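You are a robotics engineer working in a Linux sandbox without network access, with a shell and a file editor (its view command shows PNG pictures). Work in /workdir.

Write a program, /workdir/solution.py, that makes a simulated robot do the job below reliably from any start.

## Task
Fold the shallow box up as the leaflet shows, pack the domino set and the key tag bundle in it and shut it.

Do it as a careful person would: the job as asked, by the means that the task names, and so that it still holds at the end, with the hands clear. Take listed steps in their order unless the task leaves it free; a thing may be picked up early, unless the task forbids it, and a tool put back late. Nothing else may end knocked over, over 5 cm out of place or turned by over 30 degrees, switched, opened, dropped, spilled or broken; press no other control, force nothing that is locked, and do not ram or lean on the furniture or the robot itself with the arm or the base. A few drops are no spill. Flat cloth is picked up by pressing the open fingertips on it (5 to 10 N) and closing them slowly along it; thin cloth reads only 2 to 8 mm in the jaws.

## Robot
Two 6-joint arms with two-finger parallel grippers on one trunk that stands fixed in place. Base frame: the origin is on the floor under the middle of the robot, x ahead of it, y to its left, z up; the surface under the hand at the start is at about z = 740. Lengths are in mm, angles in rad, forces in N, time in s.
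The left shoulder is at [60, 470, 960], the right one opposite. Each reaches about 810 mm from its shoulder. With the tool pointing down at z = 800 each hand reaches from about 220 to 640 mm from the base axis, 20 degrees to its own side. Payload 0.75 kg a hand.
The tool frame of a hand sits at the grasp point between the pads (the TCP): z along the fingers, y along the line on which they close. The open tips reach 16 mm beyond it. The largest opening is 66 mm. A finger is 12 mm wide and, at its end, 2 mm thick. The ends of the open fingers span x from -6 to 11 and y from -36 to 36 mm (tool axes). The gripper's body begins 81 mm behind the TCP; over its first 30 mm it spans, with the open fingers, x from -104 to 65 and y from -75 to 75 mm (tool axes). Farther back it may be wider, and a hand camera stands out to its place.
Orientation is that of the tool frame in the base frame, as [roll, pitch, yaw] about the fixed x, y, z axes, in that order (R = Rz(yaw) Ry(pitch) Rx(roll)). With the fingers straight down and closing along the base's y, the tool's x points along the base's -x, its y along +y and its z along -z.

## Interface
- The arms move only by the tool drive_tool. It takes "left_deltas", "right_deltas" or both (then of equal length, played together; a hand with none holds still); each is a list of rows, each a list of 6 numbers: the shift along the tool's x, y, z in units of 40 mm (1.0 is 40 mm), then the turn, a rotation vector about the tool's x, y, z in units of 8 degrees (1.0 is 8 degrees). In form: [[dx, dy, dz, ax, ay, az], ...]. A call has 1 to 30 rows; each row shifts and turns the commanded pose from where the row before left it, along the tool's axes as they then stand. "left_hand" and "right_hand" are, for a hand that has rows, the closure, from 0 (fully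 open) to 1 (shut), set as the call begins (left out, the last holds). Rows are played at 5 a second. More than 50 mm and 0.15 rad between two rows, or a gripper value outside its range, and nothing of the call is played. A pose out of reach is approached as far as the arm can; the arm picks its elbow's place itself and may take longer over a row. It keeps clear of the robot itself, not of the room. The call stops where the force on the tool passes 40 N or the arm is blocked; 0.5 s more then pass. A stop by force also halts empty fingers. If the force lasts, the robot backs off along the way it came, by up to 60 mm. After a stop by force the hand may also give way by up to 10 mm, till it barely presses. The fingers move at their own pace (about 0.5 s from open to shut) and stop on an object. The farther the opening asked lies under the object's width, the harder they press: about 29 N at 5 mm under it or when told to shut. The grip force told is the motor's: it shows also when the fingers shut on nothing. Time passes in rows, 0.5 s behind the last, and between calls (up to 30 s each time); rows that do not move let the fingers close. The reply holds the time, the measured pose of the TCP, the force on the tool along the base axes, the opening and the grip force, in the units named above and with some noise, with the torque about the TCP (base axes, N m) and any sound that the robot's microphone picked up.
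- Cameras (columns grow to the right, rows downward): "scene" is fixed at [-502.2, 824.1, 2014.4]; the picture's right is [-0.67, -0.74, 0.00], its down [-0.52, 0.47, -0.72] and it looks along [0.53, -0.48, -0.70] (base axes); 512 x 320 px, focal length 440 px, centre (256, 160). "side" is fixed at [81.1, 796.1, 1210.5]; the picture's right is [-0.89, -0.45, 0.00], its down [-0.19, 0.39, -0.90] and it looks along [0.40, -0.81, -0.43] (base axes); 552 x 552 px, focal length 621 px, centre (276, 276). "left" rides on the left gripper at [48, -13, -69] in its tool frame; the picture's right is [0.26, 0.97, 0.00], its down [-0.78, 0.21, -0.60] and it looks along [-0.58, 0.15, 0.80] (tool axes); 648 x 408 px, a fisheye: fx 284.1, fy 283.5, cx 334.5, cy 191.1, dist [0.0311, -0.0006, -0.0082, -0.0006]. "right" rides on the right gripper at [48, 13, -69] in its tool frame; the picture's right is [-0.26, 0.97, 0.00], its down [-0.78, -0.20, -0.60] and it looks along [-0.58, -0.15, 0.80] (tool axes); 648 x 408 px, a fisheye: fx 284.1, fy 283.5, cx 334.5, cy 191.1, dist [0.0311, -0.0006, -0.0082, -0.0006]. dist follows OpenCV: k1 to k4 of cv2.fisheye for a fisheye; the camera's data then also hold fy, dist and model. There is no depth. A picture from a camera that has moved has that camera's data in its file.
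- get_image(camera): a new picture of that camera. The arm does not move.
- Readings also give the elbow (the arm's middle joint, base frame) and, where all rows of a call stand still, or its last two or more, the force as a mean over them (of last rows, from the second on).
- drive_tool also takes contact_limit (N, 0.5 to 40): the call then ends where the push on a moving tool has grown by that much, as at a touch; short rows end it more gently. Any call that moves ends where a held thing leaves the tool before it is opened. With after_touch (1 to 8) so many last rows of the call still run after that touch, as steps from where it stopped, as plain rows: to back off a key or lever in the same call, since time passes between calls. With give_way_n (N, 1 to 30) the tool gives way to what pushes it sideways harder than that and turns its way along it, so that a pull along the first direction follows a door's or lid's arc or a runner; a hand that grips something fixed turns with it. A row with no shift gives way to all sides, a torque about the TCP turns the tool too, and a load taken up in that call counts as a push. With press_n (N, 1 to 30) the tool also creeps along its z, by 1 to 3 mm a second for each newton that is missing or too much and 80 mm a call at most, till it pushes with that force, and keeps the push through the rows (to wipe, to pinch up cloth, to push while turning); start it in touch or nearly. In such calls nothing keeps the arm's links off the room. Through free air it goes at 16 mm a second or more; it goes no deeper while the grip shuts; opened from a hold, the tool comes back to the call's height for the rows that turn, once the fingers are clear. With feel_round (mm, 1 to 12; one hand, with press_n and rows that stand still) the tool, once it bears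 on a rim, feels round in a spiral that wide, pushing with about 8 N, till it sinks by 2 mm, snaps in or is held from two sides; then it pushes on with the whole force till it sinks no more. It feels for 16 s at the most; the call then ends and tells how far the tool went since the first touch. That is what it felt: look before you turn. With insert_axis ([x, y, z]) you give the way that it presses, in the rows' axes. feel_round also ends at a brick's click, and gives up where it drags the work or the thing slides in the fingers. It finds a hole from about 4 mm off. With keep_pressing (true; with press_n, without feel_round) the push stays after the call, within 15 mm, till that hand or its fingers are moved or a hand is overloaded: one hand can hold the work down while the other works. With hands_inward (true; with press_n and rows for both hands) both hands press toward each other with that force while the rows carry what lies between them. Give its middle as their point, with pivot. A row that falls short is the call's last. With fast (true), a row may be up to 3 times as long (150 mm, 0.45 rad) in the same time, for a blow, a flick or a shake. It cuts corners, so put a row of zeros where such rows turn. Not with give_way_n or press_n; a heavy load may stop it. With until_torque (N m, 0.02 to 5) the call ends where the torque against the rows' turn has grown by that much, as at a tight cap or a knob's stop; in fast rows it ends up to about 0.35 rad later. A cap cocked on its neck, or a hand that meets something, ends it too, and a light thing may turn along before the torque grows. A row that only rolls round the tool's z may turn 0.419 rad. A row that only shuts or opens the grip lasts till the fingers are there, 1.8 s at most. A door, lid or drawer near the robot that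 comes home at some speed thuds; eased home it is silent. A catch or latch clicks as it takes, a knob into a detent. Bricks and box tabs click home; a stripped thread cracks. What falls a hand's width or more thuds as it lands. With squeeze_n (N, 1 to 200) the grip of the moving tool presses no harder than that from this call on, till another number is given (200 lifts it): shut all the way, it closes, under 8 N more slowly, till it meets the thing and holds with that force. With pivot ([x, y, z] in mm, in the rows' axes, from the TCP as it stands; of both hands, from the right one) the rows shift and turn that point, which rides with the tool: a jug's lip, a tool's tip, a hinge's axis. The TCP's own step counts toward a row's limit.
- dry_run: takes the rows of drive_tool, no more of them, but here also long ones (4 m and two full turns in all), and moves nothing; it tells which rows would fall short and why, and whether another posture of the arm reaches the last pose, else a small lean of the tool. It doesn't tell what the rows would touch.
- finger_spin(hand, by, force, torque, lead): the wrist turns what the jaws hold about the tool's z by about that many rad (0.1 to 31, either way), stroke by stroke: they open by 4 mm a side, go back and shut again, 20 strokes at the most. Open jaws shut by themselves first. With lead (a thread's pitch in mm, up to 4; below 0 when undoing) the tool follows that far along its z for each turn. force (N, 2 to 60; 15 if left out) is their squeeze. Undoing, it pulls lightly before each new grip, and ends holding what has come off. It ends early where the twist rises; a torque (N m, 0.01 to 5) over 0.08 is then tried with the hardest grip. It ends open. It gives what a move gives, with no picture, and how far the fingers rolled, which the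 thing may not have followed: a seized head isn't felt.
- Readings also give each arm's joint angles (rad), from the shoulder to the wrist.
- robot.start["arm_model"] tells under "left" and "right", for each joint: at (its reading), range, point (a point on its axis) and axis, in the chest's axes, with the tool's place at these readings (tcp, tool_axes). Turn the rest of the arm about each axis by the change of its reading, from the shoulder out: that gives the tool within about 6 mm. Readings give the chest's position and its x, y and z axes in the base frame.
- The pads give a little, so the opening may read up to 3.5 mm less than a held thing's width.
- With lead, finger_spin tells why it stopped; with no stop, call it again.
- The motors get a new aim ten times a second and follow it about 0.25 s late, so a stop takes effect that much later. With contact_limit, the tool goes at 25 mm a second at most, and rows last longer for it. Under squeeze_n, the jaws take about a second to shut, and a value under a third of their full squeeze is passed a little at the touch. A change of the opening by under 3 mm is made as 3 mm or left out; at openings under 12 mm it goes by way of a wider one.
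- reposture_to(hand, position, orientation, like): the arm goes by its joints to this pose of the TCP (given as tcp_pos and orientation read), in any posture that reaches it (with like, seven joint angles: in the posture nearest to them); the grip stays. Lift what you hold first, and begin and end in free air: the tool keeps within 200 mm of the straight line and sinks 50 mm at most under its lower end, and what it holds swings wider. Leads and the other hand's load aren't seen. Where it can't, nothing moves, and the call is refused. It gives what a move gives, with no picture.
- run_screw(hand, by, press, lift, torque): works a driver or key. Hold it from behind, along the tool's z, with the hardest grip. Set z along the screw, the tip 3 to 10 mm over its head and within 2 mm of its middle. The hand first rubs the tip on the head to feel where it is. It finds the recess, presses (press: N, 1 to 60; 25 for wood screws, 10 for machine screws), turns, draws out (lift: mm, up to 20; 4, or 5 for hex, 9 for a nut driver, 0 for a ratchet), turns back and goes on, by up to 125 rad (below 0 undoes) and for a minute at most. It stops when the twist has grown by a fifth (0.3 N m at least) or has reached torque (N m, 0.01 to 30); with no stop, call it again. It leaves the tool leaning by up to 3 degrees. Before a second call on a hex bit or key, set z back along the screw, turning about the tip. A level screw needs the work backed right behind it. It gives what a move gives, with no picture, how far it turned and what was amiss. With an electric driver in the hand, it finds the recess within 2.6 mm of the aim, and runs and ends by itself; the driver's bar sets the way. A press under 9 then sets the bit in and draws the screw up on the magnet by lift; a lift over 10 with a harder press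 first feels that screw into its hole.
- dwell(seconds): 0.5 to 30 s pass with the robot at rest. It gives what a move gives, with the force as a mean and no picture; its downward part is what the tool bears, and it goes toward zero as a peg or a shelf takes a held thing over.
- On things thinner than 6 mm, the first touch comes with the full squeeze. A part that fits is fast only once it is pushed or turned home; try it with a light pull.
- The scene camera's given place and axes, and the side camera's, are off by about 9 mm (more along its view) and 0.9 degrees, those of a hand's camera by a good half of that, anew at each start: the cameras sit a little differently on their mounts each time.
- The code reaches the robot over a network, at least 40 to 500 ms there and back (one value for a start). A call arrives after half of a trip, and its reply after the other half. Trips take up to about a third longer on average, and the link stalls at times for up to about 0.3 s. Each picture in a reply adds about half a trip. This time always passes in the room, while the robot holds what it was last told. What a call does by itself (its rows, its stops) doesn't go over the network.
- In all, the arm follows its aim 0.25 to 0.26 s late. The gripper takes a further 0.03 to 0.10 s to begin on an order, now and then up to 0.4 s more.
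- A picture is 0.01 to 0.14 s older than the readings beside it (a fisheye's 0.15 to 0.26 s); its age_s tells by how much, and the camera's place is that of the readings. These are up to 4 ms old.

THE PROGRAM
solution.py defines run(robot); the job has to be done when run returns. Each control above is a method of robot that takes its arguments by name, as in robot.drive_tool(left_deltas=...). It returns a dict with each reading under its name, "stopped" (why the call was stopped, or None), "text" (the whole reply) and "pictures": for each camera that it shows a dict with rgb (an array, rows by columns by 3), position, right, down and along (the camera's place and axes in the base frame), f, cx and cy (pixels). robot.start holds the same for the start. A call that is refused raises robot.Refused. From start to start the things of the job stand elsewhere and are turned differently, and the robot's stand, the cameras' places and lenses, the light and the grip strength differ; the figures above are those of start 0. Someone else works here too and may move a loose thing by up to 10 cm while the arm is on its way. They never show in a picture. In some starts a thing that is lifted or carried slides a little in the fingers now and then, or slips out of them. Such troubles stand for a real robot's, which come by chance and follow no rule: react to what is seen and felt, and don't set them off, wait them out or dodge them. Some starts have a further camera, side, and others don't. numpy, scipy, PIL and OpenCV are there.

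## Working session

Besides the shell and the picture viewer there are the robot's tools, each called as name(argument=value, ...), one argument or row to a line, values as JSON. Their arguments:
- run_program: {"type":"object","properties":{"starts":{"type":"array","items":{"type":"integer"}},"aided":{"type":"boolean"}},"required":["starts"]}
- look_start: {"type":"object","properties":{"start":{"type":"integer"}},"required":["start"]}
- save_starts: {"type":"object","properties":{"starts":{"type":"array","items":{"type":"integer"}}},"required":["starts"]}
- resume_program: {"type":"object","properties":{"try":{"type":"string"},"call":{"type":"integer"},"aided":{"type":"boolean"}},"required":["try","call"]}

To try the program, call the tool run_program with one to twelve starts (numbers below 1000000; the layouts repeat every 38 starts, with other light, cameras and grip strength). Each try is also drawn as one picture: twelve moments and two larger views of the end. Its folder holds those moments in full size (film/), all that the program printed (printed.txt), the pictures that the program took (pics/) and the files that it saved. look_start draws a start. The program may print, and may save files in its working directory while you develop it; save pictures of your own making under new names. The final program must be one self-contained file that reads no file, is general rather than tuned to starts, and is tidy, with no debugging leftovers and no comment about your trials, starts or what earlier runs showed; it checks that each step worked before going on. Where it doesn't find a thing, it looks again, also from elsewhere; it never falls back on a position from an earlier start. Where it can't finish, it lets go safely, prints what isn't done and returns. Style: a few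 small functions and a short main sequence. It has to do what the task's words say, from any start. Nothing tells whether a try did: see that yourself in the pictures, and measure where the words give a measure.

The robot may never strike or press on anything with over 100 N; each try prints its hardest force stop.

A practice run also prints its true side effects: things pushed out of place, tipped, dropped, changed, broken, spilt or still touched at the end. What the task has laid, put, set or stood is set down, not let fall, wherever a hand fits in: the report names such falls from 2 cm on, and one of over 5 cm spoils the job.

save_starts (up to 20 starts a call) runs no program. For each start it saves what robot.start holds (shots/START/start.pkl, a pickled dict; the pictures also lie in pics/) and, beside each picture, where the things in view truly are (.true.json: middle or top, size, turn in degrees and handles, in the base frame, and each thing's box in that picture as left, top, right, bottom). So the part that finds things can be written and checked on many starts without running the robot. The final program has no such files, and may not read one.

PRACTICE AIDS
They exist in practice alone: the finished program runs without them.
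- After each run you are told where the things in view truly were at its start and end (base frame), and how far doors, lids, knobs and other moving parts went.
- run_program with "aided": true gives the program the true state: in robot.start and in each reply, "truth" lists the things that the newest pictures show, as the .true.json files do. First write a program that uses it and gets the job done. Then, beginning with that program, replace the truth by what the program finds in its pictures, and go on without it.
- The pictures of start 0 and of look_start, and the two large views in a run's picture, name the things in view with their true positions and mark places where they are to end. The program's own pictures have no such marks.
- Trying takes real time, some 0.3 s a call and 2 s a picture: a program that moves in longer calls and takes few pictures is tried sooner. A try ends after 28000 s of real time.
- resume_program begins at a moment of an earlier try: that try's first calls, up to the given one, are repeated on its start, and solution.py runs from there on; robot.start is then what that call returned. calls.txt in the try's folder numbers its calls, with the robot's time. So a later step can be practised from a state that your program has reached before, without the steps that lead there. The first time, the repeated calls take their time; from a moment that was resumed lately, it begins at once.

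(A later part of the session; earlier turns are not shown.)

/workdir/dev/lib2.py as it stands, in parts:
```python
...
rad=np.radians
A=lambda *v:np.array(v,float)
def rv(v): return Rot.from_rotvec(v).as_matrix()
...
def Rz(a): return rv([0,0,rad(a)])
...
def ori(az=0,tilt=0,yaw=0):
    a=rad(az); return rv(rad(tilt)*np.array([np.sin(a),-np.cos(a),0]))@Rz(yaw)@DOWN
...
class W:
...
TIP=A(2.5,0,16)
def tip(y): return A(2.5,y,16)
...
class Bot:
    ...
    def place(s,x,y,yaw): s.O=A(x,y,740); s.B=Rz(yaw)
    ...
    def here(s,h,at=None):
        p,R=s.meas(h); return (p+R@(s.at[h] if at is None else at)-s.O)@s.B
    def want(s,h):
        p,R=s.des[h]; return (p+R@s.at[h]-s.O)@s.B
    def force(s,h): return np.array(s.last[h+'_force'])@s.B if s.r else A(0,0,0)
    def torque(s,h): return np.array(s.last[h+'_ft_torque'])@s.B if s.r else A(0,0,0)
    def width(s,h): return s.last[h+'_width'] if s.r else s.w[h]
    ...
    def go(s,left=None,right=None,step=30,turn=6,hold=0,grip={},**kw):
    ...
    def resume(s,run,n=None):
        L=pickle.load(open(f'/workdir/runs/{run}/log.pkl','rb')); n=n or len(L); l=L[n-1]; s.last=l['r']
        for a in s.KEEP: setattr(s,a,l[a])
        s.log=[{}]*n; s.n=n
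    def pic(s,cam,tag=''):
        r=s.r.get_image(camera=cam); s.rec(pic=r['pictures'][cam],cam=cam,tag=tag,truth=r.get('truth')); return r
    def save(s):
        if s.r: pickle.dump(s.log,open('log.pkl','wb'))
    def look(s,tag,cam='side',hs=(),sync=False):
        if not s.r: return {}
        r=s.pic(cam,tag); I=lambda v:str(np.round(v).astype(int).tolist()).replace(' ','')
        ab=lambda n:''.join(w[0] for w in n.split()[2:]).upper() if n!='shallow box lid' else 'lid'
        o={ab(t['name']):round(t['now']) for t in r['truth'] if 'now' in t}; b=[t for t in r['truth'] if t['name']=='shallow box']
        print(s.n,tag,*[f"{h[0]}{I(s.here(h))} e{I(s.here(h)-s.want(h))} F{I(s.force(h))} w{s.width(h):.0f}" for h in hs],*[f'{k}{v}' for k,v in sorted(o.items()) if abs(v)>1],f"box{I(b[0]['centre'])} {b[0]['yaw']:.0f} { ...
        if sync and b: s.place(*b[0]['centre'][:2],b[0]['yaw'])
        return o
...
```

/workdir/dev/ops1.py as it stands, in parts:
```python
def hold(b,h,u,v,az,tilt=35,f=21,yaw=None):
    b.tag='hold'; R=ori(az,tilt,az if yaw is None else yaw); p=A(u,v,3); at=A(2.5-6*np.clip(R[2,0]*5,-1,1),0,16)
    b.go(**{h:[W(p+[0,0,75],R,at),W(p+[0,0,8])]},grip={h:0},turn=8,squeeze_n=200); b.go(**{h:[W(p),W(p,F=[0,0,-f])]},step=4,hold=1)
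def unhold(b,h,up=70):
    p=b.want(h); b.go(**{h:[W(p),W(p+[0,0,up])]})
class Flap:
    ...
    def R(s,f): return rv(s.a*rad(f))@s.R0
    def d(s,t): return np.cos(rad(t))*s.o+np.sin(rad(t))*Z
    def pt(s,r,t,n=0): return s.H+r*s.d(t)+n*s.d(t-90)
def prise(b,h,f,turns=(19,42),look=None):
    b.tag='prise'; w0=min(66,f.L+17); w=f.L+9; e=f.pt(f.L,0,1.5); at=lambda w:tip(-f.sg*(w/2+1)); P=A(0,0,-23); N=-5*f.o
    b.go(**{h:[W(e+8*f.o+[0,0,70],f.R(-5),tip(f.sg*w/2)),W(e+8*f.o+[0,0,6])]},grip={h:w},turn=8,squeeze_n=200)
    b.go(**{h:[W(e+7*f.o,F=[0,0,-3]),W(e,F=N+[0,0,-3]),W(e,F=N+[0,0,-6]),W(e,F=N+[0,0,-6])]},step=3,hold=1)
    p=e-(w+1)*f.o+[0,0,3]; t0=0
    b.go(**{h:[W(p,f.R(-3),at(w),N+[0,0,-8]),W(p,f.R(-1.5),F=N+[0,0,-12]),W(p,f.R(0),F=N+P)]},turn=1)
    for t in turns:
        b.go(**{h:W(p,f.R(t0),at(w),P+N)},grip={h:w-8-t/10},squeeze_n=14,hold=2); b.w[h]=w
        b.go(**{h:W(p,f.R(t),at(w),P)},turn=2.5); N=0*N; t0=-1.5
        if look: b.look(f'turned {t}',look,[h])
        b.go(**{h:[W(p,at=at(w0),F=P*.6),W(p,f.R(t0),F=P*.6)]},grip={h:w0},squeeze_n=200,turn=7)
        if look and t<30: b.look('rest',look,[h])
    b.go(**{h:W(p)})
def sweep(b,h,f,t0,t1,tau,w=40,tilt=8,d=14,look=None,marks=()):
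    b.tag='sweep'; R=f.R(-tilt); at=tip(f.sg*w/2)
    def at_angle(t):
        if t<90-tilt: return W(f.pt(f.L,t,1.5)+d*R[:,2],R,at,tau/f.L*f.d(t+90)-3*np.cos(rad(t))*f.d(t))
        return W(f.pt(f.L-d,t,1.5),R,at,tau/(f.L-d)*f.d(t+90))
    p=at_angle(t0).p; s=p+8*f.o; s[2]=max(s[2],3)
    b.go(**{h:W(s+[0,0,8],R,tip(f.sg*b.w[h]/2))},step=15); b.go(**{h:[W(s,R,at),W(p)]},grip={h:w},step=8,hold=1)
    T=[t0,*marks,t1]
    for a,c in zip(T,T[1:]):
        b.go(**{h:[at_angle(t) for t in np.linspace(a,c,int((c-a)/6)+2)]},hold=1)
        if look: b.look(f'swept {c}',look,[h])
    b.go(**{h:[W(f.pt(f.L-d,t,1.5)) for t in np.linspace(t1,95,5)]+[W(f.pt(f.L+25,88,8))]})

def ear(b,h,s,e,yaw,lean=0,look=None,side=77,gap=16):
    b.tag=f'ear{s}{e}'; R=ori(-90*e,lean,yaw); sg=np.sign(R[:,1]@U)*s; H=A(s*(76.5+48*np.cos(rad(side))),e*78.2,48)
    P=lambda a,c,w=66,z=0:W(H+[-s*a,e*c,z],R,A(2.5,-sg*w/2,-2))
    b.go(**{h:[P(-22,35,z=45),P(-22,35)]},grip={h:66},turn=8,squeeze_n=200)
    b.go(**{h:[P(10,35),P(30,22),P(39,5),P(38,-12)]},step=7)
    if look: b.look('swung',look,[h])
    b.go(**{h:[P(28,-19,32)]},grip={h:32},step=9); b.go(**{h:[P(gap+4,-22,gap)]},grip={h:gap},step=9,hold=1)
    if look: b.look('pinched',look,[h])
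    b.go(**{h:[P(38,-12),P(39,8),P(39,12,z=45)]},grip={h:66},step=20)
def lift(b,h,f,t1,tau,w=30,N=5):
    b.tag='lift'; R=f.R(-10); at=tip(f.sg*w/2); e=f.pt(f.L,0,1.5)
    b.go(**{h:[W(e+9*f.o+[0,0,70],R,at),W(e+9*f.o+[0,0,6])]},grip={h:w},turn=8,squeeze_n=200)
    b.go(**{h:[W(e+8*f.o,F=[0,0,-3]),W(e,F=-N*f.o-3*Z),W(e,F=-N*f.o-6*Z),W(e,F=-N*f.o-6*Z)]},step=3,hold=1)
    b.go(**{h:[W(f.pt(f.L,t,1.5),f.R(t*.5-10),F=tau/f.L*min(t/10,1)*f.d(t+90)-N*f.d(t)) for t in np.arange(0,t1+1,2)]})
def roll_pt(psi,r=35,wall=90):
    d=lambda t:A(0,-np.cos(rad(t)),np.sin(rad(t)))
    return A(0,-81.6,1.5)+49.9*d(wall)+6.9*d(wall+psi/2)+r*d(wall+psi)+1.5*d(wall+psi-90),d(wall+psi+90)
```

run_program(
  starts=[0],
  aided=true,
)

```text
start 0: the program ran to its end; ended at 130 s after 74 calls; force stops 0; side effects: flat box is still touched; picture: runs/030_start0/film.png
truly, at the start (base frame, mm): shallow box middle [425.0, 19.0, 741.0], turned -1.0 degrees; domino set middle [440.0, -317.0, 753.0], turned -164.0 degrees; shallow box inside top [425.0, 21.0, 743.0], turned -1.0 degrees; key tag bundle middle [505.0, 373.0, 752.0], turned 163.0 degrees; shallow box left front ear middle [321.0, -86.0, 741.0], turned to -0.0 degrees (shut 90.0, open 0.0); shallow box front wall middle [423.0, -87.0, 741.0], turned to -0.0 degrees (shut 90.0, open 0.0); shallow box wall top middle [422.0, -116.0, 741.0], turned to -0.0 degrees (shut 90.0, open 0.0); shallow box inner wall middle [421.0, -144.0, 741.0], turned to 0.0 degrees (shut 90.0, open 0.0); shallow box left side middle [323.0, 22.0, 741.0], turned to -0.0 degrees (shut 90.0, open 0.0); shallow box right front ear middle [524.0, -90.0, 741.0], turned to -0.0 degrees (shut 90.0, open 0.0); shallow box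 left back ear middle [326.0, 128.0, 741.0], turned to 0.0 degrees (shut 90.0, open 0.0); shallow box right side middle [527.0, 17.0, 741.0], turned to -0.0 degrees (shut 90.0, open 0.0); shallow box back wall middle [427.0, 126.0, 741.0], turned to -0.0 degrees (shut 90.0, open 0.0); shallow box left lid wing middle [339.0, 233.0, 741.0], turned to 0.0 degrees (shut 90.0, open 0.0); shallow box lid middle [430.0, 228.0, 741.0], turned to 0.0 degrees (shut 90.0, open 0.0); shallow box right back ear middle [529.0, 123.0, 741.0], turned to 0.0 degrees (shut 90.0, open 0.0)
truly, at the end (base frame, mm): shallow box middle [404.0, -68.0, 741.0], turned -1.0 degrees; domino set middle [440.0, -317.0, 753.0], turned -164.0 degrees; shallow box inside top [404.0, -66.0, 743.0], turned -1.0 degrees; key tag bundle middle [505.0, 373.0, 752.0], turned 163.0 degrees; shallow box back wall middle [406.0, 39.0, 742.0], turned to 0.0 degrees (shut 90.0, open 0.0); shallow box inner wall middle [402.0, -231.0, 745.0], turned to -1.2 degrees (shut 90.0, open 0.0); shallow box right back ear middle [490.0, 37.0, 765.0], turned to -1.2 degrees (shut 90.0, open 0.0); shallow box wall top middle [403.0, -203.0, 742.0], turned to 5.9 degrees (shut 90.0, open 0.0); shallow box left back ear middle [321.0, 39.0, 765.0], turned to -1.3 degrees (shut 90.0, open 0.0); shallow box front wall middle [403.0, -175.0, 742.0], turned to 0.3 degrees (shut 90.0, open 0.0); shallow box right side middle [488.0, -69.0, 766.0], turned to 72.8 degrees (shut 90.0, open 0.0); shallow box left side middle [320.0, -67.0, 766.0], turned to 72.6 degrees (shut 90.0, open 0.0); shallow box left front ear middle [320.0, -174.0, 766.0], turned to 1.2 degrees (shut 90.0, open 0.0); shallow box right front ear middle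 [486.0, -176.0, 766.0], turned to 1.4 degrees (shut 90.0, open 0.0); shallow box lid middle [407.0, 140.0, 742.0], turned to -0.0 degrees (shut 90.0, open 0.0); shallow box right lid wing middle [498.0, 143.0, 742.0], turned to 0.0 degrees (shut 90.0, open 0.0)
truly, parts that move: shallow box left front ear turns from 90 (shut) to 0 (open) degrees: -0 at the start, -11.8 to 1.2 on the way, 1.2 at the end; shallow box front wall turns from 90 (shut) to 0 (open) degrees: -0 at the start, -0 to 0.3 on the way, 0.3 at the end; shallow box wall top turns from 90 (shut) to 0 (open) degrees: -0 at the start, -0 to 5.9 on the way, 5.9 at the end; shallow box inner wall turns from 90 (shut) to 0 (open) degrees: 0 at the start, -1.2 to 1.4 on the way, -1.2 at the end; shallow box left side turns from 90 (shut) to 0 (open) degrees: -0 at the start, -0.1 to 140.7 on the way, 72.6 at the end; shallow box right front ear turns from 90 (shut) to 0 (open) degrees: -0 at the start, -1.7 to 1.4 on the way, 1.4 at the end; shallow box left back ear turns from 90 (shut) to 0 (open) degrees: 0 at the start, -11.8 to 0.1 on the way, -1.3 at the end; shallow box right side turns from 90 (shut) to 0 (open) degrees: -0 at the start, -0 to 135.3 on the way, 72.8 at the end
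7 dragged box[400,-72,742] -1 0
16 turned 19 r[62,-58,1] e[-4,0,-2] F[2,2,14] w48 RS6 box[399,-72,741] -2 0
18 rest r[64,-59,3] e[-2,-1,0] F[-6,-5,16] w66 RS6 box[398,-72,741] -2 0
21 turned 42 r[65,-62,0] e[-1,-4,-3] F[8,4,13] w46 RS46 box[395,-72,741] -4 0
24 rest RS20 box[394,-72,741] -4 0
28 swept 141 r[44,-49,29] e[-6,9,3] F[6,2,5] w40 RBE-2 RFE-2 RS135 box[394,-72,741] -4 0
31 rest RS71 box[394,-72,741] -4 0
37 turned 19 r[-67,-60,4] e[0,-2,1] F[-3,-5,25] w58 LS29 RS71 box[398,-71,741] -3 0
39 rest r[-67,-60,3] e[0,-2,0] F[0,0,10] w66 LS8 RS71 box[398,-71,741] -3 0
42 turned 42 r[-73,-60,0] e[-6,-2,-3] F[-5,0,22] w48 LS52 RS71 box[398,-71,741] -3 0
45 rest LS24 RS71 box[398,-71,741] -3 0
49 swept 141 r[-46,-63,26] e[4,-5,1] F[-8,-5,10] w41 LBE-12 LFE-12 LS141 RS71 box[401,-70,741] -2 0
52 rest LS73 RS71 box[401,-70,741] -2 0
55 swung r[61,-79,52] e[11,-13,4] F[0,-4,1] w66 LS72 RS127 box[401,-70,741] -2 0
58 pinched r[74,-62,51] e[6,-6,3] F[-1,-4,2] w16 LS72 RS108 box[401,-70,741] -2 0
60 rest LS72 RS73 box[400,-70,741] -2 0
63 swung r[-52,-66,48] e[-3,1,0] F[-3,-4,2] w65 LS127 RS73 box[404,-68,741] -1 0
66 pinched r[-70,-57,47] e[-3,-1,-1] F[-2,-3,2] w16 LS104 RS73 box[404,-68,741] -1 0
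68 rest LS73 RS73 box[405,-68,741] 0 0
72 lifted r[-11,-154,53] e[-11,18,1] F[-1,-1,0] w30 LS73 RS73 WT6 box[404,-68,741] -1 0
74 rest LS73 RS73 WT6 box[404,-68,741] -1 0
```

```bash
cd /workdir
python - <<'E'
s=open('dev/ops1.py').read()
a=s.index("def ear("); c=s.index('def lift')
s=s[:a]+'''def ear(b,h,s,e,yaw,top=148,look=None,side=73,r=36,lean=0):
    b.tag=f'ear{s}{e}'; R0=ori(-90*e,lean,yaw)
    def P(t,sd,hh=21,r=r):
        S=rv(V*s*rad(90-sd)); T=Rz(s*e*t); return W(A(s*76.5,e*78.2,1.5)+S@(T@A(0,e*r,0)+[0,0,hh]),S@T@R0,TIP)
    b.go(**{h:[P(0,side+3,75),P(0,side+3)]},grip={h:34},turn=8,squeeze_n=200)
    b.go(**{h:P(0,side+3)},grip={h:0},hold=2)
    T=[0,50,100,top] if look else [0,top]
    for a,c in zip(T,T[1:]):
        b.go(**{h:[P(t,min(86,side+3+t/3)) for t in np.linspace(a,c,int((c-a)/8)+2)]},turn=8,hold=1)
        if look: b.look(f'twist {c}',look,[h])
    b.go(**{h:[P(t,80) for t in np.linspace(top,84,9)]},turn=8); b.go(**{h:[P(84,80),P(84,80),P(84,80,80)]},grip={h:22})
'''+s[c:]
open('dev/ops1.py','w').write(s)
E
cat > dev/e18.py <<'E'
def run(robot):
    b=Bot(robot); b.resume('030_start0',52)
    try:
        b.place(401,-70,-2)
        ear(b,'right',1,-1,90,look='side'); b.look('rest',sync=True)
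        ear(b,'right',-1,-1,-90,look='side'); b.look('rest',sync=True)
        h='right'; f=Flap((0,-81.6),-V,103.9,0); w=30; N=4; tau=220
        b.tag='lift'; R=f.R(-10); at=tip(f.sg*w/2); e=f.pt(f.L,0,1.5)
        b.go(**{h:[W(e+9*f.o+[0,0,70],R,at),W(e+9*f.o+[0,0,6])]},grip={h:w},turn=8,squeeze_n=200)
        b.go(**{h:[W(e+8*f.o,F=[0,0,-3]),W(e,F=-N*f.o-3*Z),W(e,F=-N*f.o-6*Z),W(e,F=-N*f.o-6*Z)]},step=3,hold=1); b.look('edge','side',[h])
        for t0 in (0,4,8,12,16,20):
            b.go(**{h:[W(f.pt(f.L,t,1.5),f.R(t*.5-10),F=tau/f.L*min(t/10,1)*f.d(t+90)-N*f.d(t)) for t in np.arange(t0,t0+5,1)]}); b.look(f'lift {t0+4}','side',[h])
        b.go(right=W(f.pt(130,28))); b.look('rest')
    finally: b.save()
if __name__=='__main__': run(None)
E
cat dev/kin.py dev/lib2.py dev/ops1.py dev/e18.py > solution.py && python solution.py; sed -n 50,54p runs/030_start0/calls.txt
```

```text
! ear-1-1 {'r joint': (0.15, array([1, 0.4, 2.1, -0.4, 0.5, 2.9]))}
! ear-1-1 {'r joint': (0.15, array([1, 0.4, 2.1, -0.4, 0.5, 2.9]))}
! ear-1-1 {'r joint': (0.15, array([1, 0.4, 2.1, -0.4, 0.5, 2.9]))}
50 94.5 s drive_tool
51 95.4 s drive_tool
52 95.6 s get_image
53 98.3 s drive_tool
54 102.1 s drive_tool
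```

resume_program(
  try="030_start0",
  call=52,
  aided=true,
)

```text
start 0: the program ran to its end; ended at 149 s after 39 calls; force stops 0; side effects: flat box is still touched; picture: runs/031_start0/film.png
truly, at the start (base frame, mm): shallow box middle [425.0, 19.0, 741.0], turned -1.0 degrees; domino set middle [440.0, -317.0, 753.0], turned -164.0 degrees; shallow box inside top [425.0, 21.0, 743.0], turned -1.0 degrees; key tag bundle middle [505.0, 373.0, 752.0], turned 163.0 degrees; shallow box left front ear middle [321.0, -86.0, 741.0], turned to -0.0 degrees (shut 90.0, open 0.0); shallow box front wall middle [423.0, -87.0, 741.0], turned to -0.0 degrees (shut 90.0, open 0.0); shallow box wall top middle [422.0, -116.0, 741.0], turned to -0.0 degrees (shut 90.0, open 0.0); shallow box inner wall middle [421.0, -144.0, 741.0], turned to 0.0 degrees (shut 90.0, open 0.0); shallow box left side middle [323.0, 22.0, 741.0], turned to -0.0 degrees (shut 90.0, open 0.0); shallow box right front ear middle [524.0, -90.0, 741.0], turned to -0.0 degrees (shut 90.0, open 0.0); shallow box left back ear middle [326.0, 128.0, 741.0], turned to 0.0 degrees (shut 90.0, open 0.0); shallow box right side middle [527.0, 17.0, 741.0], turned to -0.0 degrees (shut 90.0, open 0.0); shallow box back wall middle [427.0, 126.0, 741.0], turned to -0.0 degrees (shut 90.0, open 0.0); shallow box left lid wing middle [339.0, 233.0, 741.0], turned to 0.0 degrees (shut 90.0, open 0.0); shallow box lid middle [430.0, 228.0, 741.0], turned to 0.0 degrees (shut 90.0, open 0.0); shallow box right back ear middle [529.0, 123.0, 741.0], turned to 0.0 degrees (shut 90.0, open 0.0)
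truly, at the end (base frame, mm): shallow box middle [400.0, -70.0, 741.0], turned -2.0 degrees; domino set middle [440.0, -317.0, 753.0], turned -164.0 degrees; shallow box inside top [400.0, -68.0, 743.0], turned -2.0 degrees; key tag bundle middle [505.0, 373.0, 752.0], turned 163.0 degrees; shallow box back wall middle [404.0, 37.0, 742.0], turned to 0.0 degrees (shut 90.0, open 0.0); shallow box inner wall middle [393.0, -233.0, 743.0], turned to 1.1 degrees (shut 90.0, open 0.0); shallow box wall top middle [394.0, -205.0, 742.0], turned to 0.9 degrees (shut 90.0, open 0.0); shallow box left back ear middle [320.0, 39.0, 765.0], turned to -0.6 degrees (shut 90.0, open 0.0); shallow box right back ear middle [489.0, 33.0, 765.0], turned to -1.3 degrees (shut 90.0, open 0.0); shallow box front wall middle [396.0, -177.0, 742.0], turned to 0.4 degrees (shut 90.0, open 0.0); shallow box right side middle [484.0, -73.0, 765.0], turned to 71.2 degrees (shut 90.0, open 0.0); shallow box left side middle [316.0, -67.0, 766.0], turned to 72.8 degrees (shut 90.0, open 0.0); shallow box right front ear middle [454.0, -157.0, 774.0], turned to 76.5 degrees (shut 90.0, open 0.0); shallow box left front ear middle [340.0, -152.0, 774.0], turned to 77.4 degrees (shut 90.0, open 0.0); shallow box lid middle [408.0, 138.0, 742.0], turned to -0.0 degrees (shut 90.0, open 0.0); shallow box right lid wing middle [500.0, 138.0, 742.0], turned to 0.0 degrees (shut 90.0, open 0.0)
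truly, parts that move: shallow box left front ear turns from 90 (shut) to 0 (open) degrees: -0 at the start, -11.8 to 145.6 on the way, 77.4 at the end; shallow box front wall turns from 90 (shut) to 0 (open) degrees: -0 at the start, -0 to 1.8 on the way, 0.4 at the end; shallow box wall top turns from 90 (shut) to 0 (open) degrees: -0 at the start, -0 to 1 on the way, 0.9 at the end; shallow box inner wall turns from 90 (shut) to 0 (open) degrees: 0 at the start, 0 to 1.1 on the way, 1.1 at the end; shallow box left side turns from 90 (shut) to 0 (open) degrees: -0 at the start, -0.1 to 140.7 on the way, 72.8 at the end; shallow box right front ear turns from 90 (shut) to 0 (open) degrees: -0 at the start, -1.7 to 144.1 on the way, 76.5 at the end; shallow box left back ear turns from 90 (shut) to 0 (open) degrees: 0 at the start, -11.8 to 0.1 on the way, -0.6 at the end; shallow box right side turns from 90 (shut) to 0 (open) degrees: -0 at the start, -0 to 135.3 on the way, 71.2 at the end
56 twist 50 r[51,-101,24] e[1,0,0] F[5,3,-3] w2 LS72 RFE50 RS86 box[400,-70,741] -2 0
58 twist 100 r[43,-73,24] e[0,-1,0] F[-2,-3,-1] w2 LS72 RFE99 RS86 box[400,-70,741] -2 0
60 twist 148 r[58,-49,24] e[-1,-1,0] F[-6,-6,0] w2 LS72 RFE144 RS84 box[400,-70,741] -2 0
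63 rest LS72 RFE76 RS71 box[400,-71,741] -2 0
67 twist 50 r[-50,-102,25] e[0,0,0] F[-1,-1,1] w2 LFE49 LS86 RFE76 RS71 box[400,-70,741] -2 0
69 twist 100 r[-42,-72,26] e[1,0,1] F[0,-2,0] w2 LFE100 LS85 RFE76 RS71 box[400,-71,741] -2 0
71 twist 148 r[-57,-50,24] e[2,-2,1] F[-2,-4,2] w2 LFE146 LS85 RFE76 RS71 box[400,-70,741] -2 0
74 rest LFE77 LS73 RFE76 RS71 box[400,-70,741] -2 0
77 edge r[-1,-195,1] e[-1,-9,1] F[-6,-14,18] w32 LFE77 LS73 RFE76 RS71 box[400,-70,741] -2 0
79 lift 4 r[-2,-186,7] e[-2,0,0] F[-1,-6,-3] w31 FW2 LFE77 LS73 RFE76 RS71 box[400,-70,741] -2 0
81 lift 8 r[-6,-172,17] e[-6,13,3] F[0,-1,-2] w30 LFE77 LS73 RFE76 RS71 box[400,-70,741] -2 0
83 lift 12 r[-5,-169,25] e[-5,14,4] F[0,0,-1] w30 LFE77 LS73 RFE76 RS71 box[400,-70,741] -2 0
85 lift 16 r[-7,-168,32] e[-7,13,3] F[0,0,-3] w30 LFE77 LS73 RFE76 RS71 box[400,-70,741] -2 0
87 lift 20 r[-7,-165,38] e[-7,15,3] F[0,0,-2] w30 LFE77 LS73 RFE76 RS71 box[400,-70,741] -2 0
89 lift 24 r[-7,-162,46] e[-7,15,4] F[-1,-1,-1] w30 LFE77 LS73 RFE76 RS71 box[400,-70,741] -2 0
91 rest LFE77 LS73 RFE76 RS71 box[400,-70,741] -2 0
```

```bash
cd /workdir
tail -2 runs/031_start0/calls.txt; head -3 runs/031_start0/calls.txt
python - <<'E'
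s=open('dev/ops1.py').read()
a=s.index("def lift("); c=s.index('def roll_pt')
s=s[:a]+'''def seat(b,h,f,R,w,N=5,look=None):
    b.tag='seat'; at=tip(f.sg*w/2); e=f.pt(f.L,0,1.5); n=-N*f.o
    b.go(**{h:[W(e+7*f.o+[0,0,70],R,at),W(e+7*f.o+[0,0,6])]},grip={h:w},turn=8,squeeze_n=200)
    b.go(**{h:[W(e+7*f.o,F=-2*Z),W(e+7*f.o-Z,F=-3*Z)]},step=3,hold=1); e[2]=np.clip(b.here(h)[2],-2,3)
    if look: b.look('touch',look,[h])
    b.go(**{h:[W(e+3*f.o,F=-Z),W(e,F=n/2),W(e,F=n)]+[W(e+z*Z,F=n) for z in (.4,.8,1.2,1.6,2,2.4,2.8,2.8,1)]+[W(e,F=n-4*Z),W(e,F=n-7*Z)]},hold=1)
    if look: b.look('seated',look,[h])
    return e
'''+s[c:]
open('dev/ops1.py','w').write(s)
E
cat > dev/e19.py <<'E'
def run(robot):
    b=Bot(robot); b.resume('031_start0',74)
    try:
        h='right'; f=Flap((0,-81.6),-V,103.9,0); w=30; N=4; tau=220
        e=seat(b,h,f,f.R(-10),w,N,'side')
        for t0 in (0,6,12,18,24,30):
            b.go(**{h:[W(f.pt(f.L,t,1.5)+e[2]*Z,f.R(t*.5-10),F=tau/f.L*min(t/10,1)*f.d(t+90)-N*f.d(t)) for t in np.arange(t0,t0+7,1.5)]}); b.look(f'lift {t0+6}','side',[h])
        b.go(right=W(f.pt(130,34))); b.look('rest')
    finally: b.save()
if __name__=='__main__': run(None)
E
cat dev/kin.py dev/lib2.py dev/ops1.py dev/e19.py > solution.py && python solution.py
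```

```text
90 148.8 s drive_tool
91 148.9 s get_image
1 2.5 s reposture_to
2 5.0 s reposture_to
3 6.7 s drive_tool
```

resume_program(
  try="031_start0",
  call=74,
  aided=true,
)

```text
start 0: the program ran to its end; ended at 152 s after 19 calls; force stops 0; side effects: flat box is still touched; picture: runs/032_start0/film.png
truly, at the start (base frame, mm): shallow box middle [425.0, 19.0, 741.0], turned -1.0 degrees; domino set middle [440.0, -317.0, 753.0], turned -164.0 degrees; shallow box inside top [425.0, 21.0, 743.0], turned -1.0 degrees; key tag bundle middle [505.0, 373.0, 752.0], turned 163.0 degrees; shallow box left front ear middle [321.0, -86.0, 741.0], turned to -0.0 degrees (shut 90.0, open 0.0); shallow box front wall middle [423.0, -87.0, 741.0], turned to -0.0 degrees (shut 90.0, open 0.0); shallow box wall top middle [422.0, -116.0, 741.0], turned to -0.0 degrees (shut 90.0, open 0.0); shallow box inner wall middle [421.0, -144.0, 741.0], turned to 0.0 degrees (shut 90.0, open 0.0); shallow box left side middle [323.0, 22.0, 741.0], turned to -0.0 degrees (shut 90.0, open 0.0); shallow box right front ear middle [524.0, -90.0, 741.0], turned to -0.0 degrees (shut 90.0, open 0.0); shallow box left back ear middle [326.0, 128.0, 741.0], turned to 0.0 degrees (shut 90.0, open 0.0); shallow box right side middle [527.0, 17.0, 741.0], turned to -0.0 degrees (shut 90.0, open 0.0); shallow box back wall middle [427.0, 126.0, 741.0], turned to -0.0 degrees (shut 90.0, open 0.0); shallow box left lid wing middle [339.0, 233.0, 741.0], turned to 0.0 degrees (shut 90.0, open 0.0); shallow box lid middle [430.0, 228.0, 741.0], turned to 0.0 degrees (shut 90.0, open 0.0); shallow box right back ear middle [529.0, 123.0, 741.0], turned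 to 0.0 degrees (shut 90.0, open 0.0)
truly, at the end (base frame, mm): shallow box middle [400.0, -70.0, 741.0], turned -2.0 degrees; domino set middle [440.0, -317.0, 753.0], turned -164.0 degrees; shallow box inside top [400.0, -68.0, 743.0], turned -2.0 degrees; key tag bundle middle [505.0, 373.0, 752.0], turned 163.0 degrees; shallow box back wall middle [404.0, 37.0, 742.0], turned to 0.0 degrees (shut 90.0, open 0.0); shallow box inner wall middle [393.0, -233.0, 742.0], turned to 0.2 degrees (shut 90.0, open 0.0); shallow box left back ear middle [320.0, 40.0, 765.0], turned to -0.6 degrees (shut 90.0, open 0.0); shallow box right back ear middle [489.0, 33.0, 765.0], turned to -1.3 degrees (shut 90.0, open 0.0); shallow box wall top middle [395.0, -205.0, 742.0], turned to 0.0 degrees (shut 90.0, open 0.0); shallow box front wall middle [396.0, -177.0, 742.0], turned to 0.2 degrees (shut 90.0, open 0.0); shallow box right side middle [485.0, -73.0, 765.0], turned to 71.1 degrees (shut 90.0, open 0.0); shallow box left side middle [316.0, -66.0, 766.0], turned to 72.8 degrees (shut 90.0, open 0.0); shallow box right front ear middle [454.0, -157.0, 774.0], turned to 76.5 degrees (shut 90.0, open 0.0); shallow box left front ear middle [340.0, -152.0, 774.0], turned to 77.4 degrees (shut 90.0, open 0.0); shallow box lid middle [408.0, 138.0, 742.0], turned to -0.1 degrees (shut 90.0, open 0.0); shallow box right lid wing middle [500.0, 138.0, 742.0], turned to 0.0 degrees (shut 90.0, open 0.0)
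truly, parts that move: shallow box left front ear turns from 90 (shut) to 0 (open) degrees: -0 at the start, -0.6 to 145.6 on the way, 77.4 at the end; shallow box front wall turns from 90 (shut) to 0 (open) degrees: -0 at the start, -0 to 13.7 on the way, 0.2 at the end; shallow box wall top turns from 90 (shut) to 0 (open) degrees: -0 at the start, -0 to 11.2 on the way, 0 at the end; shallow box inner wall turns from 90 (shut) to 0 (open) degrees: 0 at the start, 0 to 10.2 on the way, 0.2 at the end; shallow box left side turns from 90 (shut) to 0 (open) degrees: -0 at the start, -0 to 85.6 on the way, 72.8 at the end; shallow box right front ear turns from 90 (shut) to 0 (open) degrees: -0 at the start, -1.3 to 144.1 on the way, 76.5 at the end; shallow box left back ear turns from 90 (shut) to 0 (open) degrees: 0 at the start, -0.6 to 0 on the way, -0.6 at the end; shallow box right side turns from 90 (shut) to 0 (open) degrees: -0 at the start, -0 to 86.1 on the way, 71.1 at the end
77 touch r[0,-194,1] e[0,-2,2] F[-2,-3,18] w30 LFE77 LS73 RFE76 RS71 box[400,-70,741] -2 0
79 seated r[-1,-185,3] e[-1,1,2] F[-2,-7,17] w31 LFE77 LS73 RFE76 RS71 box[400,-70,741] -2 0
81 lift 6 r[-1,-184,11] e[-1,2,-1] F[0,-6,-2] w31 FW2 IW2 LFE77 LS73 RFE76 RS71 WT2 box[400,-70,741] -2 0
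83 lift 12 r[-1,-182,23] e[-1,2,0] F[0,-6,-1] w31 FW6 IW6 LFE77 LS73 RFE76 RS71 WT6 box[400,-70,741] -2 0
85 lift 18 r[-1,-178,34] e[-1,3,1] F[1,-5,0] w31 FW10 IW8 LFE77 LS73 RFE76 RS71 WT8 box[400,-70,741] -2 0
87 lift 24 r[-1,-173,45] e[-1,4,2] F[-1,-6,0] w31 FW14 IW10 LFE77 LS73 RFE76 RS71 WT11 box[400,-70,741] -2 0
89 lift 30 r[-9,-158,54] e[-9,14,1] F[-2,-2,-1] w30 LFE77 LS73 RFE76 RS71 box[400,-70,741] -2 0
91 lift 36 r[-10,-152,62] e[-10,15,0] F[-2,-2,1] w30 LFE77 LS73 RFE76 RS71 box[400,-70,741] -2 0
93 rest LFE77 LS73 RFE76 RS71 box[400,-70,741] -2 0
```

```bash
cd /workdir && python - <<'E'
s=open('dev/ops1.py').read()
a=s.index("def prise("); c=s.index('def sweep')
s=s[:a]+'''def prise(b,h,f,turns=(19,42),look=None,back=8):
    w=f.L+back-1; w0=min(66,w+9); at=lambda w:tip(-f.sg*(w/2+1)); P=A(0,0,-21); N=-5*f.o
    e=seat(b,h,f,f.R(-5),w,5); b.tag='prise'; p=e-(w+2)*f.o; p[2]=3.5; t0=0
    b.go(**{h:[W(p,f.R(-3),at(w+1),N+[0,0,-8]),W(p,f.R(-1.5),F=N+[0,0,-12]),W(p,f.R(0),F=N+P)]},turn=1)
    for t in turns:
        b.go(**{h:W(p,f.R(t0),at(w),P+N)},grip={h:w-6-t/10},squeeze_n=14,hold=2); b.w[h]=w
        if look and t<30: b.look('squeezed',look,[h])
        b.go(**{h:W(p,f.R(t),at(w),P)},turn=2.5); N=0*N; t0=-1.5
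        if look: b.look(f'turned {t}',look,[h])
        b.go(**{h:[W(p,at=at(w0),F=P*.6),W(p,f.R(t0),F=P*.6)]},grip={h:w0},squeeze_n=200,turn=7)
        if look and t<30: b.look('rest',look,[h])
    b.go(**{h:W(p)})
'''+s[c:]
open('dev/ops1.py','w').write(s)
E
cat > dev/e20.py <<'E'
def run(robot):
    b=Bot(robot); b.resume('031_start0',74)
    try:
        h='right'; f=Flap((0,-138.4),-V,47.1,0)
        prise(b,h,f,look='side',back=4); b.go(right=W(b.want(h)+[0,0,40])); b.look('rest')
        b.tag='under'; b.go(right=[W([0,-205,40],f.R(-40),TIP),W([0,-200,4])],grip={h:0}); b.go(right=W([0,-168,4]),step=8); b.look('under','side',[h])
        def P(wall,psi,r,tilt,F=3):
            p,n=roll_pt(psi,r,wall); return W(p-2*n,f.R(tilt),TIP,F*n)
        for t0 in (0,30,60):
            b.go(right=[P(t,25+t*.1,29,-40+t*.4) for t in np.arange(t0,t0+31,5)],hold=1); b.look(f'wall {t0+30}','side',[h])
        b.go(right=[P(90,t,31,0,4) for t in range(40,91,10)],hold=1); b.look('psi 90','side',[h])
    finally: b.save()
if __name__=='__main__': run(None)
E
cat dev/kin.py dev/lib2.py dev/ops1.py dev/e20.py > solution.py && python solution.py
```

```text
(no output)
```

resume_program(
  try="031_start0",
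  call=74,
  aided=true,
)

```text
start 0: the program ran to its end; ended at 175 s after 28 calls; force stops 0; side effects: flat box is still touched; picture: runs/033_start0/film.png
truly, at the start (base frame, mm): shallow box middle [425.0, 19.0, 741.0], turned -1.0 degrees; domino set middle [440.0, -317.0, 753.0], turned -164.0 degrees; shallow box inside top [425.0, 21.0, 743.0], turned -1.0 degrees; key tag bundle middle [505.0, 373.0, 752.0], turned 163.0 degrees; shallow box left front ear middle [321.0, -86.0, 741.0], turned to -0.0 degrees (shut 90.0, open 0.0); shallow box front wall middle [423.0, -87.0, 741.0], turned to -0.0 degrees (shut 90.0, open 0.0); shallow box wall top middle [422.0, -116.0, 741.0], turned to -0.0 degrees (shut 90.0, open 0.0); shallow box inner wall middle [421.0, -144.0, 741.0], turned to 0.0 degrees (shut 90.0, open 0.0); shallow box left side middle [323.0, 22.0, 741.0], turned to -0.0 degrees (shut 90.0, open 0.0); shallow box right front ear middle [524.0, -90.0, 741.0], turned to -0.0 degrees (shut 90.0, open 0.0); shallow box left back ear middle [326.0, 128.0, 741.0], turned to 0.0 degrees (shut 90.0, open 0.0); shallow box right side middle [527.0, 17.0, 741.0], turned to -0.0 degrees (shut 90.0, open 0.0); shallow box back wall middle [427.0, 126.0, 741.0], turned to -0.0 degrees (shut 90.0, open 0.0); shallow box left lid wing middle [339.0, 233.0, 741.0], turned to 0.0 degrees (shut 90.0, open 0.0); shallow box lid middle [430.0, 228.0, 741.0], turned to 0.0 degrees (shut 90.0, open 0.0); shallow box right back ear middle [529.0, 123.0, 741.0], turned to 0.0 degrees (shut 90.0, open 0.0)
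truly, at the end (base frame, mm): shallow box middle [400.0, -70.0, 741.0], turned -2.0 degrees; domino set middle [444.0, -312.0, 753.0], turned -165.0 degrees; shallow box inside top [400.0, -68.0, 743.0], turned -2.0 degrees; key tag bundle middle [505.0, 373.0, 752.0], turned 163.0 degrees; shallow box back wall middle [404.0, 37.0, 741.0], turned to 0.0 degrees (shut 90.0, open 0.0); shallow box left front ear middle [340.0, -152.0, 774.0], turned to 77.4 degrees (shut 90.0, open 0.0); shallow box right front ear middle [454.0, -157.0, 774.0], turned to 76.5 degrees (shut 90.0, open 0.0); shallow box left back ear middle [320.0, 39.0, 765.0], turned to -0.6 degrees (shut 90.0, open 0.0); shallow box right back ear middle [489.0, 33.0, 765.0], turned to -1.3 degrees (shut 90.0, open 0.0); shallow box front wall middle [396.0, -177.0, 742.0], turned to 0.0 degrees (shut 90.0, open 0.0); shallow box left side middle [316.0, -67.0, 766.0], turned to 72.8 degrees (shut 90.0, open 0.0); shallow box right side middle [485.0, -74.0, 765.0], turned to 71.2 degrees (shut 90.0, open 0.0); shallow box wall top middle [395.0, -205.0, 742.0], turned to -0.4 degrees (shut 90.0, open 0.0); shallow box inner wall middle [393.0, -233.0, 742.0], turned to 0.4 degrees (shut 90.0, open 0.0); shallow box lid middle [408.0, 138.0, 742.0], turned to -0.0 degrees (shut 90.0, open 0.0); shallow box right lid wing middle [500.0, 138.0, 742.0], turned to 0.0 degrees (shut 90.0, open 0.0)
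truly, parts that move: shallow box left front ear turns from 90 (shut) to 0 (open) degrees: -0 at the start, -0 to 77.4 on the way, 77.4 at the end; shallow box front wall turns from 90 (shut) to 0 (open) degrees: -0 at the start, -0.1 to -0 on the way, 0 at the end; shallow box wall top turns from 90 (shut) to 0 (open) degrees: -0 at the start, -0.4 to 7.3 on the way, -0.4 at the end; shallow box inner wall turns from 90 (shut) to 0 (open) degrees: 0 at the start, -0.1 to 15.4 on the way, 0.4 at the end; shallow box left side turns from 90 (shut) to 0 (open) degrees: -0 at the start, -0 to 72.8 on the way, 72.8 at the end; shallow box right front ear turns from 90 (shut) to 0 (open) degrees: -0 at the start, -0 to 76.5 on the way, 76.5 at the end; shallow box left back ear turns from 90 (shut) to 0 (open) degrees: 0 at the start, -0.6 to 0 on the way, -0.6 at the end; shallow box right side turns from 90 (shut) to 0 (open) degrees: -0 at the start, -0 to 71.2 on the way, 71.2 at the end
80 squeezed r[-1,-134,3] e[-1,0,0] F[0,-8,23] w50 IW3 LFE77 LS73 RFE76 RS71 box[400,-70,741] -2 0
82 turned 19 r[0,-134,4] e[0,0,0] F[-1,-1,20] w50 IW15 LFE77 LS73 RFE76 RS71 WT7 box[400,-70,741] -2 0
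84 rest r[-1,-134,3] e[-1,0,-1] F[3,3,4] w59 LFE77 LS73 RFE76 RS71 box[400,-70,741] -2 0
87 turned 42 r[-1,-132,0] e[-1,2,-3] F[4,1,16] w39 LFE77 LS73 RFE76 RS71 box[400,-70,741] -2 0
91 rest LFE77 LS73 RFE76 RS71 box[400,-70,741] -2 0
94 under r[4,-174,5] e[4,-6,1] F[-1,-2,1] w0 LFE77 LS73 RFE76 RS71 box[400,-70,741] -2 0
96 wall 30 r[-3,-140,57] e[-3,8,3] F[0,0,-2] w0 LFE77 LS73 RFE76 RS71 box[400,-70,741] -2 0
98 wall 60 r[-7,-104,81] e[-7,7,0] F[-3,-2,1] w0 LFE77 LS73 RFE76 RS71 box[400,-70,741] -2 0
100 wall 90 r[-8,-60,85] e[-8,6,1] F[-3,-2,1] w0 LFE77 LS73 RFE76 RS71 box[400,-70,741] -2 0
102 psi 90 r[-1,-47,56] e[-1,-2,-4] F[-3,-2,0] w0 LFE77 LS73 RFE76 RS71 box[400,-70,741] -2 0
```

```bash
cd /workdir
cat > dev/e21.py <<'E'
def test(b,h,f,back,sq,name):
    w=f.L+back-1; w0=min(66,w+9); at=lambda w:tip(-f.sg*(w/2+1)); P=A(0,0,-21); N=-5*f.o
    e=seat(b,h,f,f.R(-5),w,5); b.tag='prise'; p=e-(w+2)*f.o; p[2]=3.5
    b.go(**{h:[W(p,f.R(-3),at(w+1),N+[0,0,-8]),W(p,f.R(-1.5),F=N+[0,0,-12]),W(p,f.R(0),F=N+P)]},turn=1)
    b.go(**{h:W(p,f.R(0),at(w),P+N)},grip={h:w-9},squeeze_n=sq,hold=2); b.w[h]=w
    for t in (10,18,24,30,36,42):
        b.go(**{h:W(p,f.R(t),at(w),P)},turn=2)
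        if b.r:
            r=b.pic(h); a=[round(x['now']) for x in r['truth'] if x['name'].split('box ')[-1] in name]; ww=b.width(h)
            print(t,a,ww,b.last[h+'_grip_force'],b.here(h,at(ww)).round(1),b.force(h).round(),round(b.torque(h)@f.a,2))
            if ww<w-6: break
    b.go(**{h:[W(p,at=at(w0),F=P*.6),W(p,f.R(0),F=P*.6),W(p),W(p+[0,0,70])]},grip={h:w0},squeeze_n=200,turn=7); b.look('rest')
def run(robot):
    b=Bot(robot); b.resume('031_start0',74)
    try:
        test(b,'right',Flap((0,-138.4),-V,47.1,0),1,12,('inner wall','wall top'))
        unhold(b,'left'); b.go(left=W([0,200,90],ori(0,0,-90),TIP)); hold(b,'right',0,20,90,15,yaw=90)
        test(b,'left',Flap((72,222),U,41.3,-90),2,7,('right lid wing',))
        test(b,'left',Flap((-72,222),-U,41.3,-90),8,7,('left lid wing',))
        test(b,'left',Flap((0,284.6),V,40.4,0),2,18,('lid flap',))
    finally: b.save()
if __name__=='__main__': run(None)
E
cat dev/kin.py dev/lib2.py dev/ops1.py dev/e21.py > solution.py && python solution.py
```

```text
! hold {'hands': (0.65, 'd405-d405')}
! prise {'hands': (12.0, 'd405-d405')}
! prise {'hands': (11.0, 'd405-d405')}
! prise {'hands': (10.0, 'd405-d405')}
! prise {'hands': (10.0, 'd405-d405')}
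! prise {'hands': (10.0, 'd405-d405')}
! prise {'hands': (10.0, 'd405-d405')}
! prise {'hands': (11.0, 'd405-d405')}
! prise {'hands': (10.0, 'd405-d405')}
! prise {'hands': (10.0, 'd405-d405')}
! prise {'hands': (10.0, 'd405-d405')}
! prise {'hands': (10.0, 'd405-d405')}
! prise {'hands': (10.0, 'd405-d405')}
```

```bash
cd /workdir && sed -i "s/W(\[0,200,90\],ori(0,0,-90),TIP)/W([0,260,90],ori(0,0,-90),TIP)/; s/hold(b,'right',0,20,90,15,yaw=90)/hold(b,'right',0,5,90,25,yaw=90)/" dev/e21.py && cat dev/kin.py dev/lib2.py dev/ops1.py dev/e21.py > solution.py && python solution.py
```

```text
(no output)
```

resume_program(
  try="031_start0",
  call=74,
  aided=true,
)

```text
start 0: the program ran to its end; ended at 237 s after 60 calls; force stops 0; side effects: flat box is still touched; picture: runs/034_start0/film.png
truly, at the start (base frame, mm): shallow box middle [425.0, 19.0, 741.0], turned -1.0 degrees; domino set middle [440.0, -317.0, 753.0], turned -164.0 degrees; shallow box inside top [425.0, 21.0, 743.0], turned -1.0 degrees; key tag bundle middle [505.0, 373.0, 752.0], turned 163.0 degrees; shallow box left front ear middle [321.0, -86.0, 741.0], turned to -0.0 degrees (shut 90.0, open 0.0); shallow box front wall middle [423.0, -87.0, 741.0], turned to -0.0 degrees (shut 90.0, open 0.0); shallow box wall top middle [422.0, -116.0, 741.0], turned to -0.0 degrees (shut 90.0, open 0.0); shallow box inner wall middle [421.0, -144.0, 741.0], turned to 0.0 degrees (shut 90.0, open 0.0); shallow box left side middle [323.0, 22.0, 741.0], turned to -0.0 degrees (shut 90.0, open 0.0); shallow box right front ear middle [524.0, -90.0, 741.0], turned to -0.0 degrees (shut 90.0, open 0.0); shallow box left back ear middle [326.0, 128.0, 741.0],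 turned to 0.0 degrees (shut 90.0, open 0.0); shallow box right side middle [527.0, 17.0, 741.0], turned to -0.0 degrees (shut 90.0, open 0.0); shallow box back wall middle [427.0, 126.0, 741.0], turned to -0.0 degrees (shut 90.0, open 0.0); shallow box left lid wing middle [339.0, 233.0, 741.0], turned to 0.0 degrees (shut 90.0, open 0.0); shallow box lid middle [430.0, 228.0, 741.0], turned to 0.0 degrees (shut 90.0, open 0.0); shallow box right back ear middle [529.0, 123.0, 741.0], turned to 0.0 degrees (shut 90.0, open 0.0)
truly, at the end (base frame, mm): shallow box middle [402.0, -73.0, 741.0], turned -4.0 degrees; domino set middle [440.0, -317.0, 753.0], turned -164.0 degrees; shallow box inside top [402.0, -71.0, 743.0], turned -4.0 degrees; key tag bundle middle [505.0, 373.0, 752.0], turned 163.0 degrees; shallow box left side middle [318.0, -67.0, 766.0], turned to 72.6 degrees (shut 90.0, open 0.0); shallow box lid flap middle [423.0, 231.0, 748.0], turned to 17.5 degrees (shut 90.0, open 0.0); shallow box right side middle [486.0, -78.0, 765.0], turned to 71.0 degrees (shut 90.0, open 0.0); shallow box back wall middle [409.0, 34.0, 742.0], turned to 0.0 degrees (shut 90.0, open 0.0); shallow box left front ear middle [340.0, -153.0, 774.0], turned to 77.3 degrees (shut 90.0, open 0.0); shallow box right front ear middle [454.0, -161.0, 774.0], turned to 76.4 degrees (shut 90.0, open 0.0); shallow box front wall middle [395.0, -179.0, 742.0], turned to 0.0 degrees (shut 90.0, open 0.0); shallow box left back ear middle [325.0, 39.0, 765.0], turned to -0.6 degrees (shut 90.0, open 0.0); shallow box right back ear middle [494.0, 28.0, 765.0], turned to -1.3 degrees (shut 90.0, open 0.0); shallow box lid middle [416.0, 135.0, 742.0], turned to -0.0 degrees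 (shut 90.0, open 0.0); shallow box left lid wing middle [325.0, 145.0, 742.0], turned to 0.1 degrees (shut 90.0, open 0.0); shallow box right lid wing middle [506.0, 132.0, 747.0], turned to 18.0 degrees (shut 90.0, open 0.0)
truly, parts that move: shallow box left front ear turns from 90 (shut) to 0 (open) degrees: -0 at the start, -0 to 77.4 on the way, 77.3 at the end; shallow box front wall turns from 90 (shut) to 0 (open) degrees: -0 at the start, -0 to -0 on the way, 0 at the end; shallow box wall top turns from 90 (shut) to 0 (open) degrees: -0 at the start, -0 to 0.6 on the way, 0.6 at the end; shallow box inner wall turns from 90 (shut) to 0 (open) degrees: 0 at the start, -0.1 to 0 on the way, -0.1 at the end; shallow box left side turns from 90 (shut) to 0 (open) degrees: -0 at the start, -0 to 72.8 on the way, 72.6 at the end; shallow box right front ear turns from 90 (shut) to 0 (open) degrees: -0 at the start, -0 to 76.5 on the way, 76.4 at the end; shallow box left back ear turns from 90 (shut) to 0 (open) degrees: 0 at the start, -0.6 to 0 on the way, -0.6 at the end; shallow box right side turns from 90 (shut) to 0 (open) degrees: -0 at the start, -0 to 71.2 on the way, 71 at the end
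10 [0, 0] 39.3 2.4 [-8.5 -127.6 2.9] [-2 6 17] -0.55
83 rest LFE77 LS73 RFE76 RS71 box[400,-70,741] -2 0
10 [14] 42.6 7.0 [67.2 222.2 1.3] [5 -3 11] -0.37
18 [22] 42.1 6.9 [67.1 222.2 1.7] [4 -2 12] -0.44
24 [28] 42.0 5.5 [67.4 221.8 2.4] [5 -3 12] -0.38
30 [34] 41.6 4.6 [67.6 222 2.5] [6 -4 10] -0.26
36 [39] 40.3 5.8 [67.3 222.2 1.9] [9 -5 9] -0.09
42 [44] 40.0 4.8 [67.3 222.2 2.9] [6 -5 13] -0.14
106 rest LFE77 LS73 RFE76 RLW18 RS71 box[399,-71,741] -1 0
10 [0] 40.5 2.9 [-55.6 228.8 1.6] [7 -0 14] -0.52
115 rest LFE77 LS73 RFE76 RS71 box[402,-72,741] -4 0
10 [14] 39.3 17.3 [-1.1 284.6 1.9] [-0 3 19] -0.43
18 [22] 39.2 17.2 [-1.7 284.8 1.5] [-3 3 20] -0.44
24 [27] 39.2 17.1 [-1.4 284.1 1.8] [-1 3 19] -0.4
30 [33] 39.1 17.0 [-1.7 283.5 2.3] [0 2 18] -0.4
36 [39] 38.9 16.8 [-1.6 283.4 2.1] [3 3 20] -0.32
42 [45] 38.9 17.7 [-1.7 284.1 2.4] [2 2 20] -0.27
134 rest LF18 LFE77 LS73 RFE76 RS71 box[402,-73,741] -4 0
```

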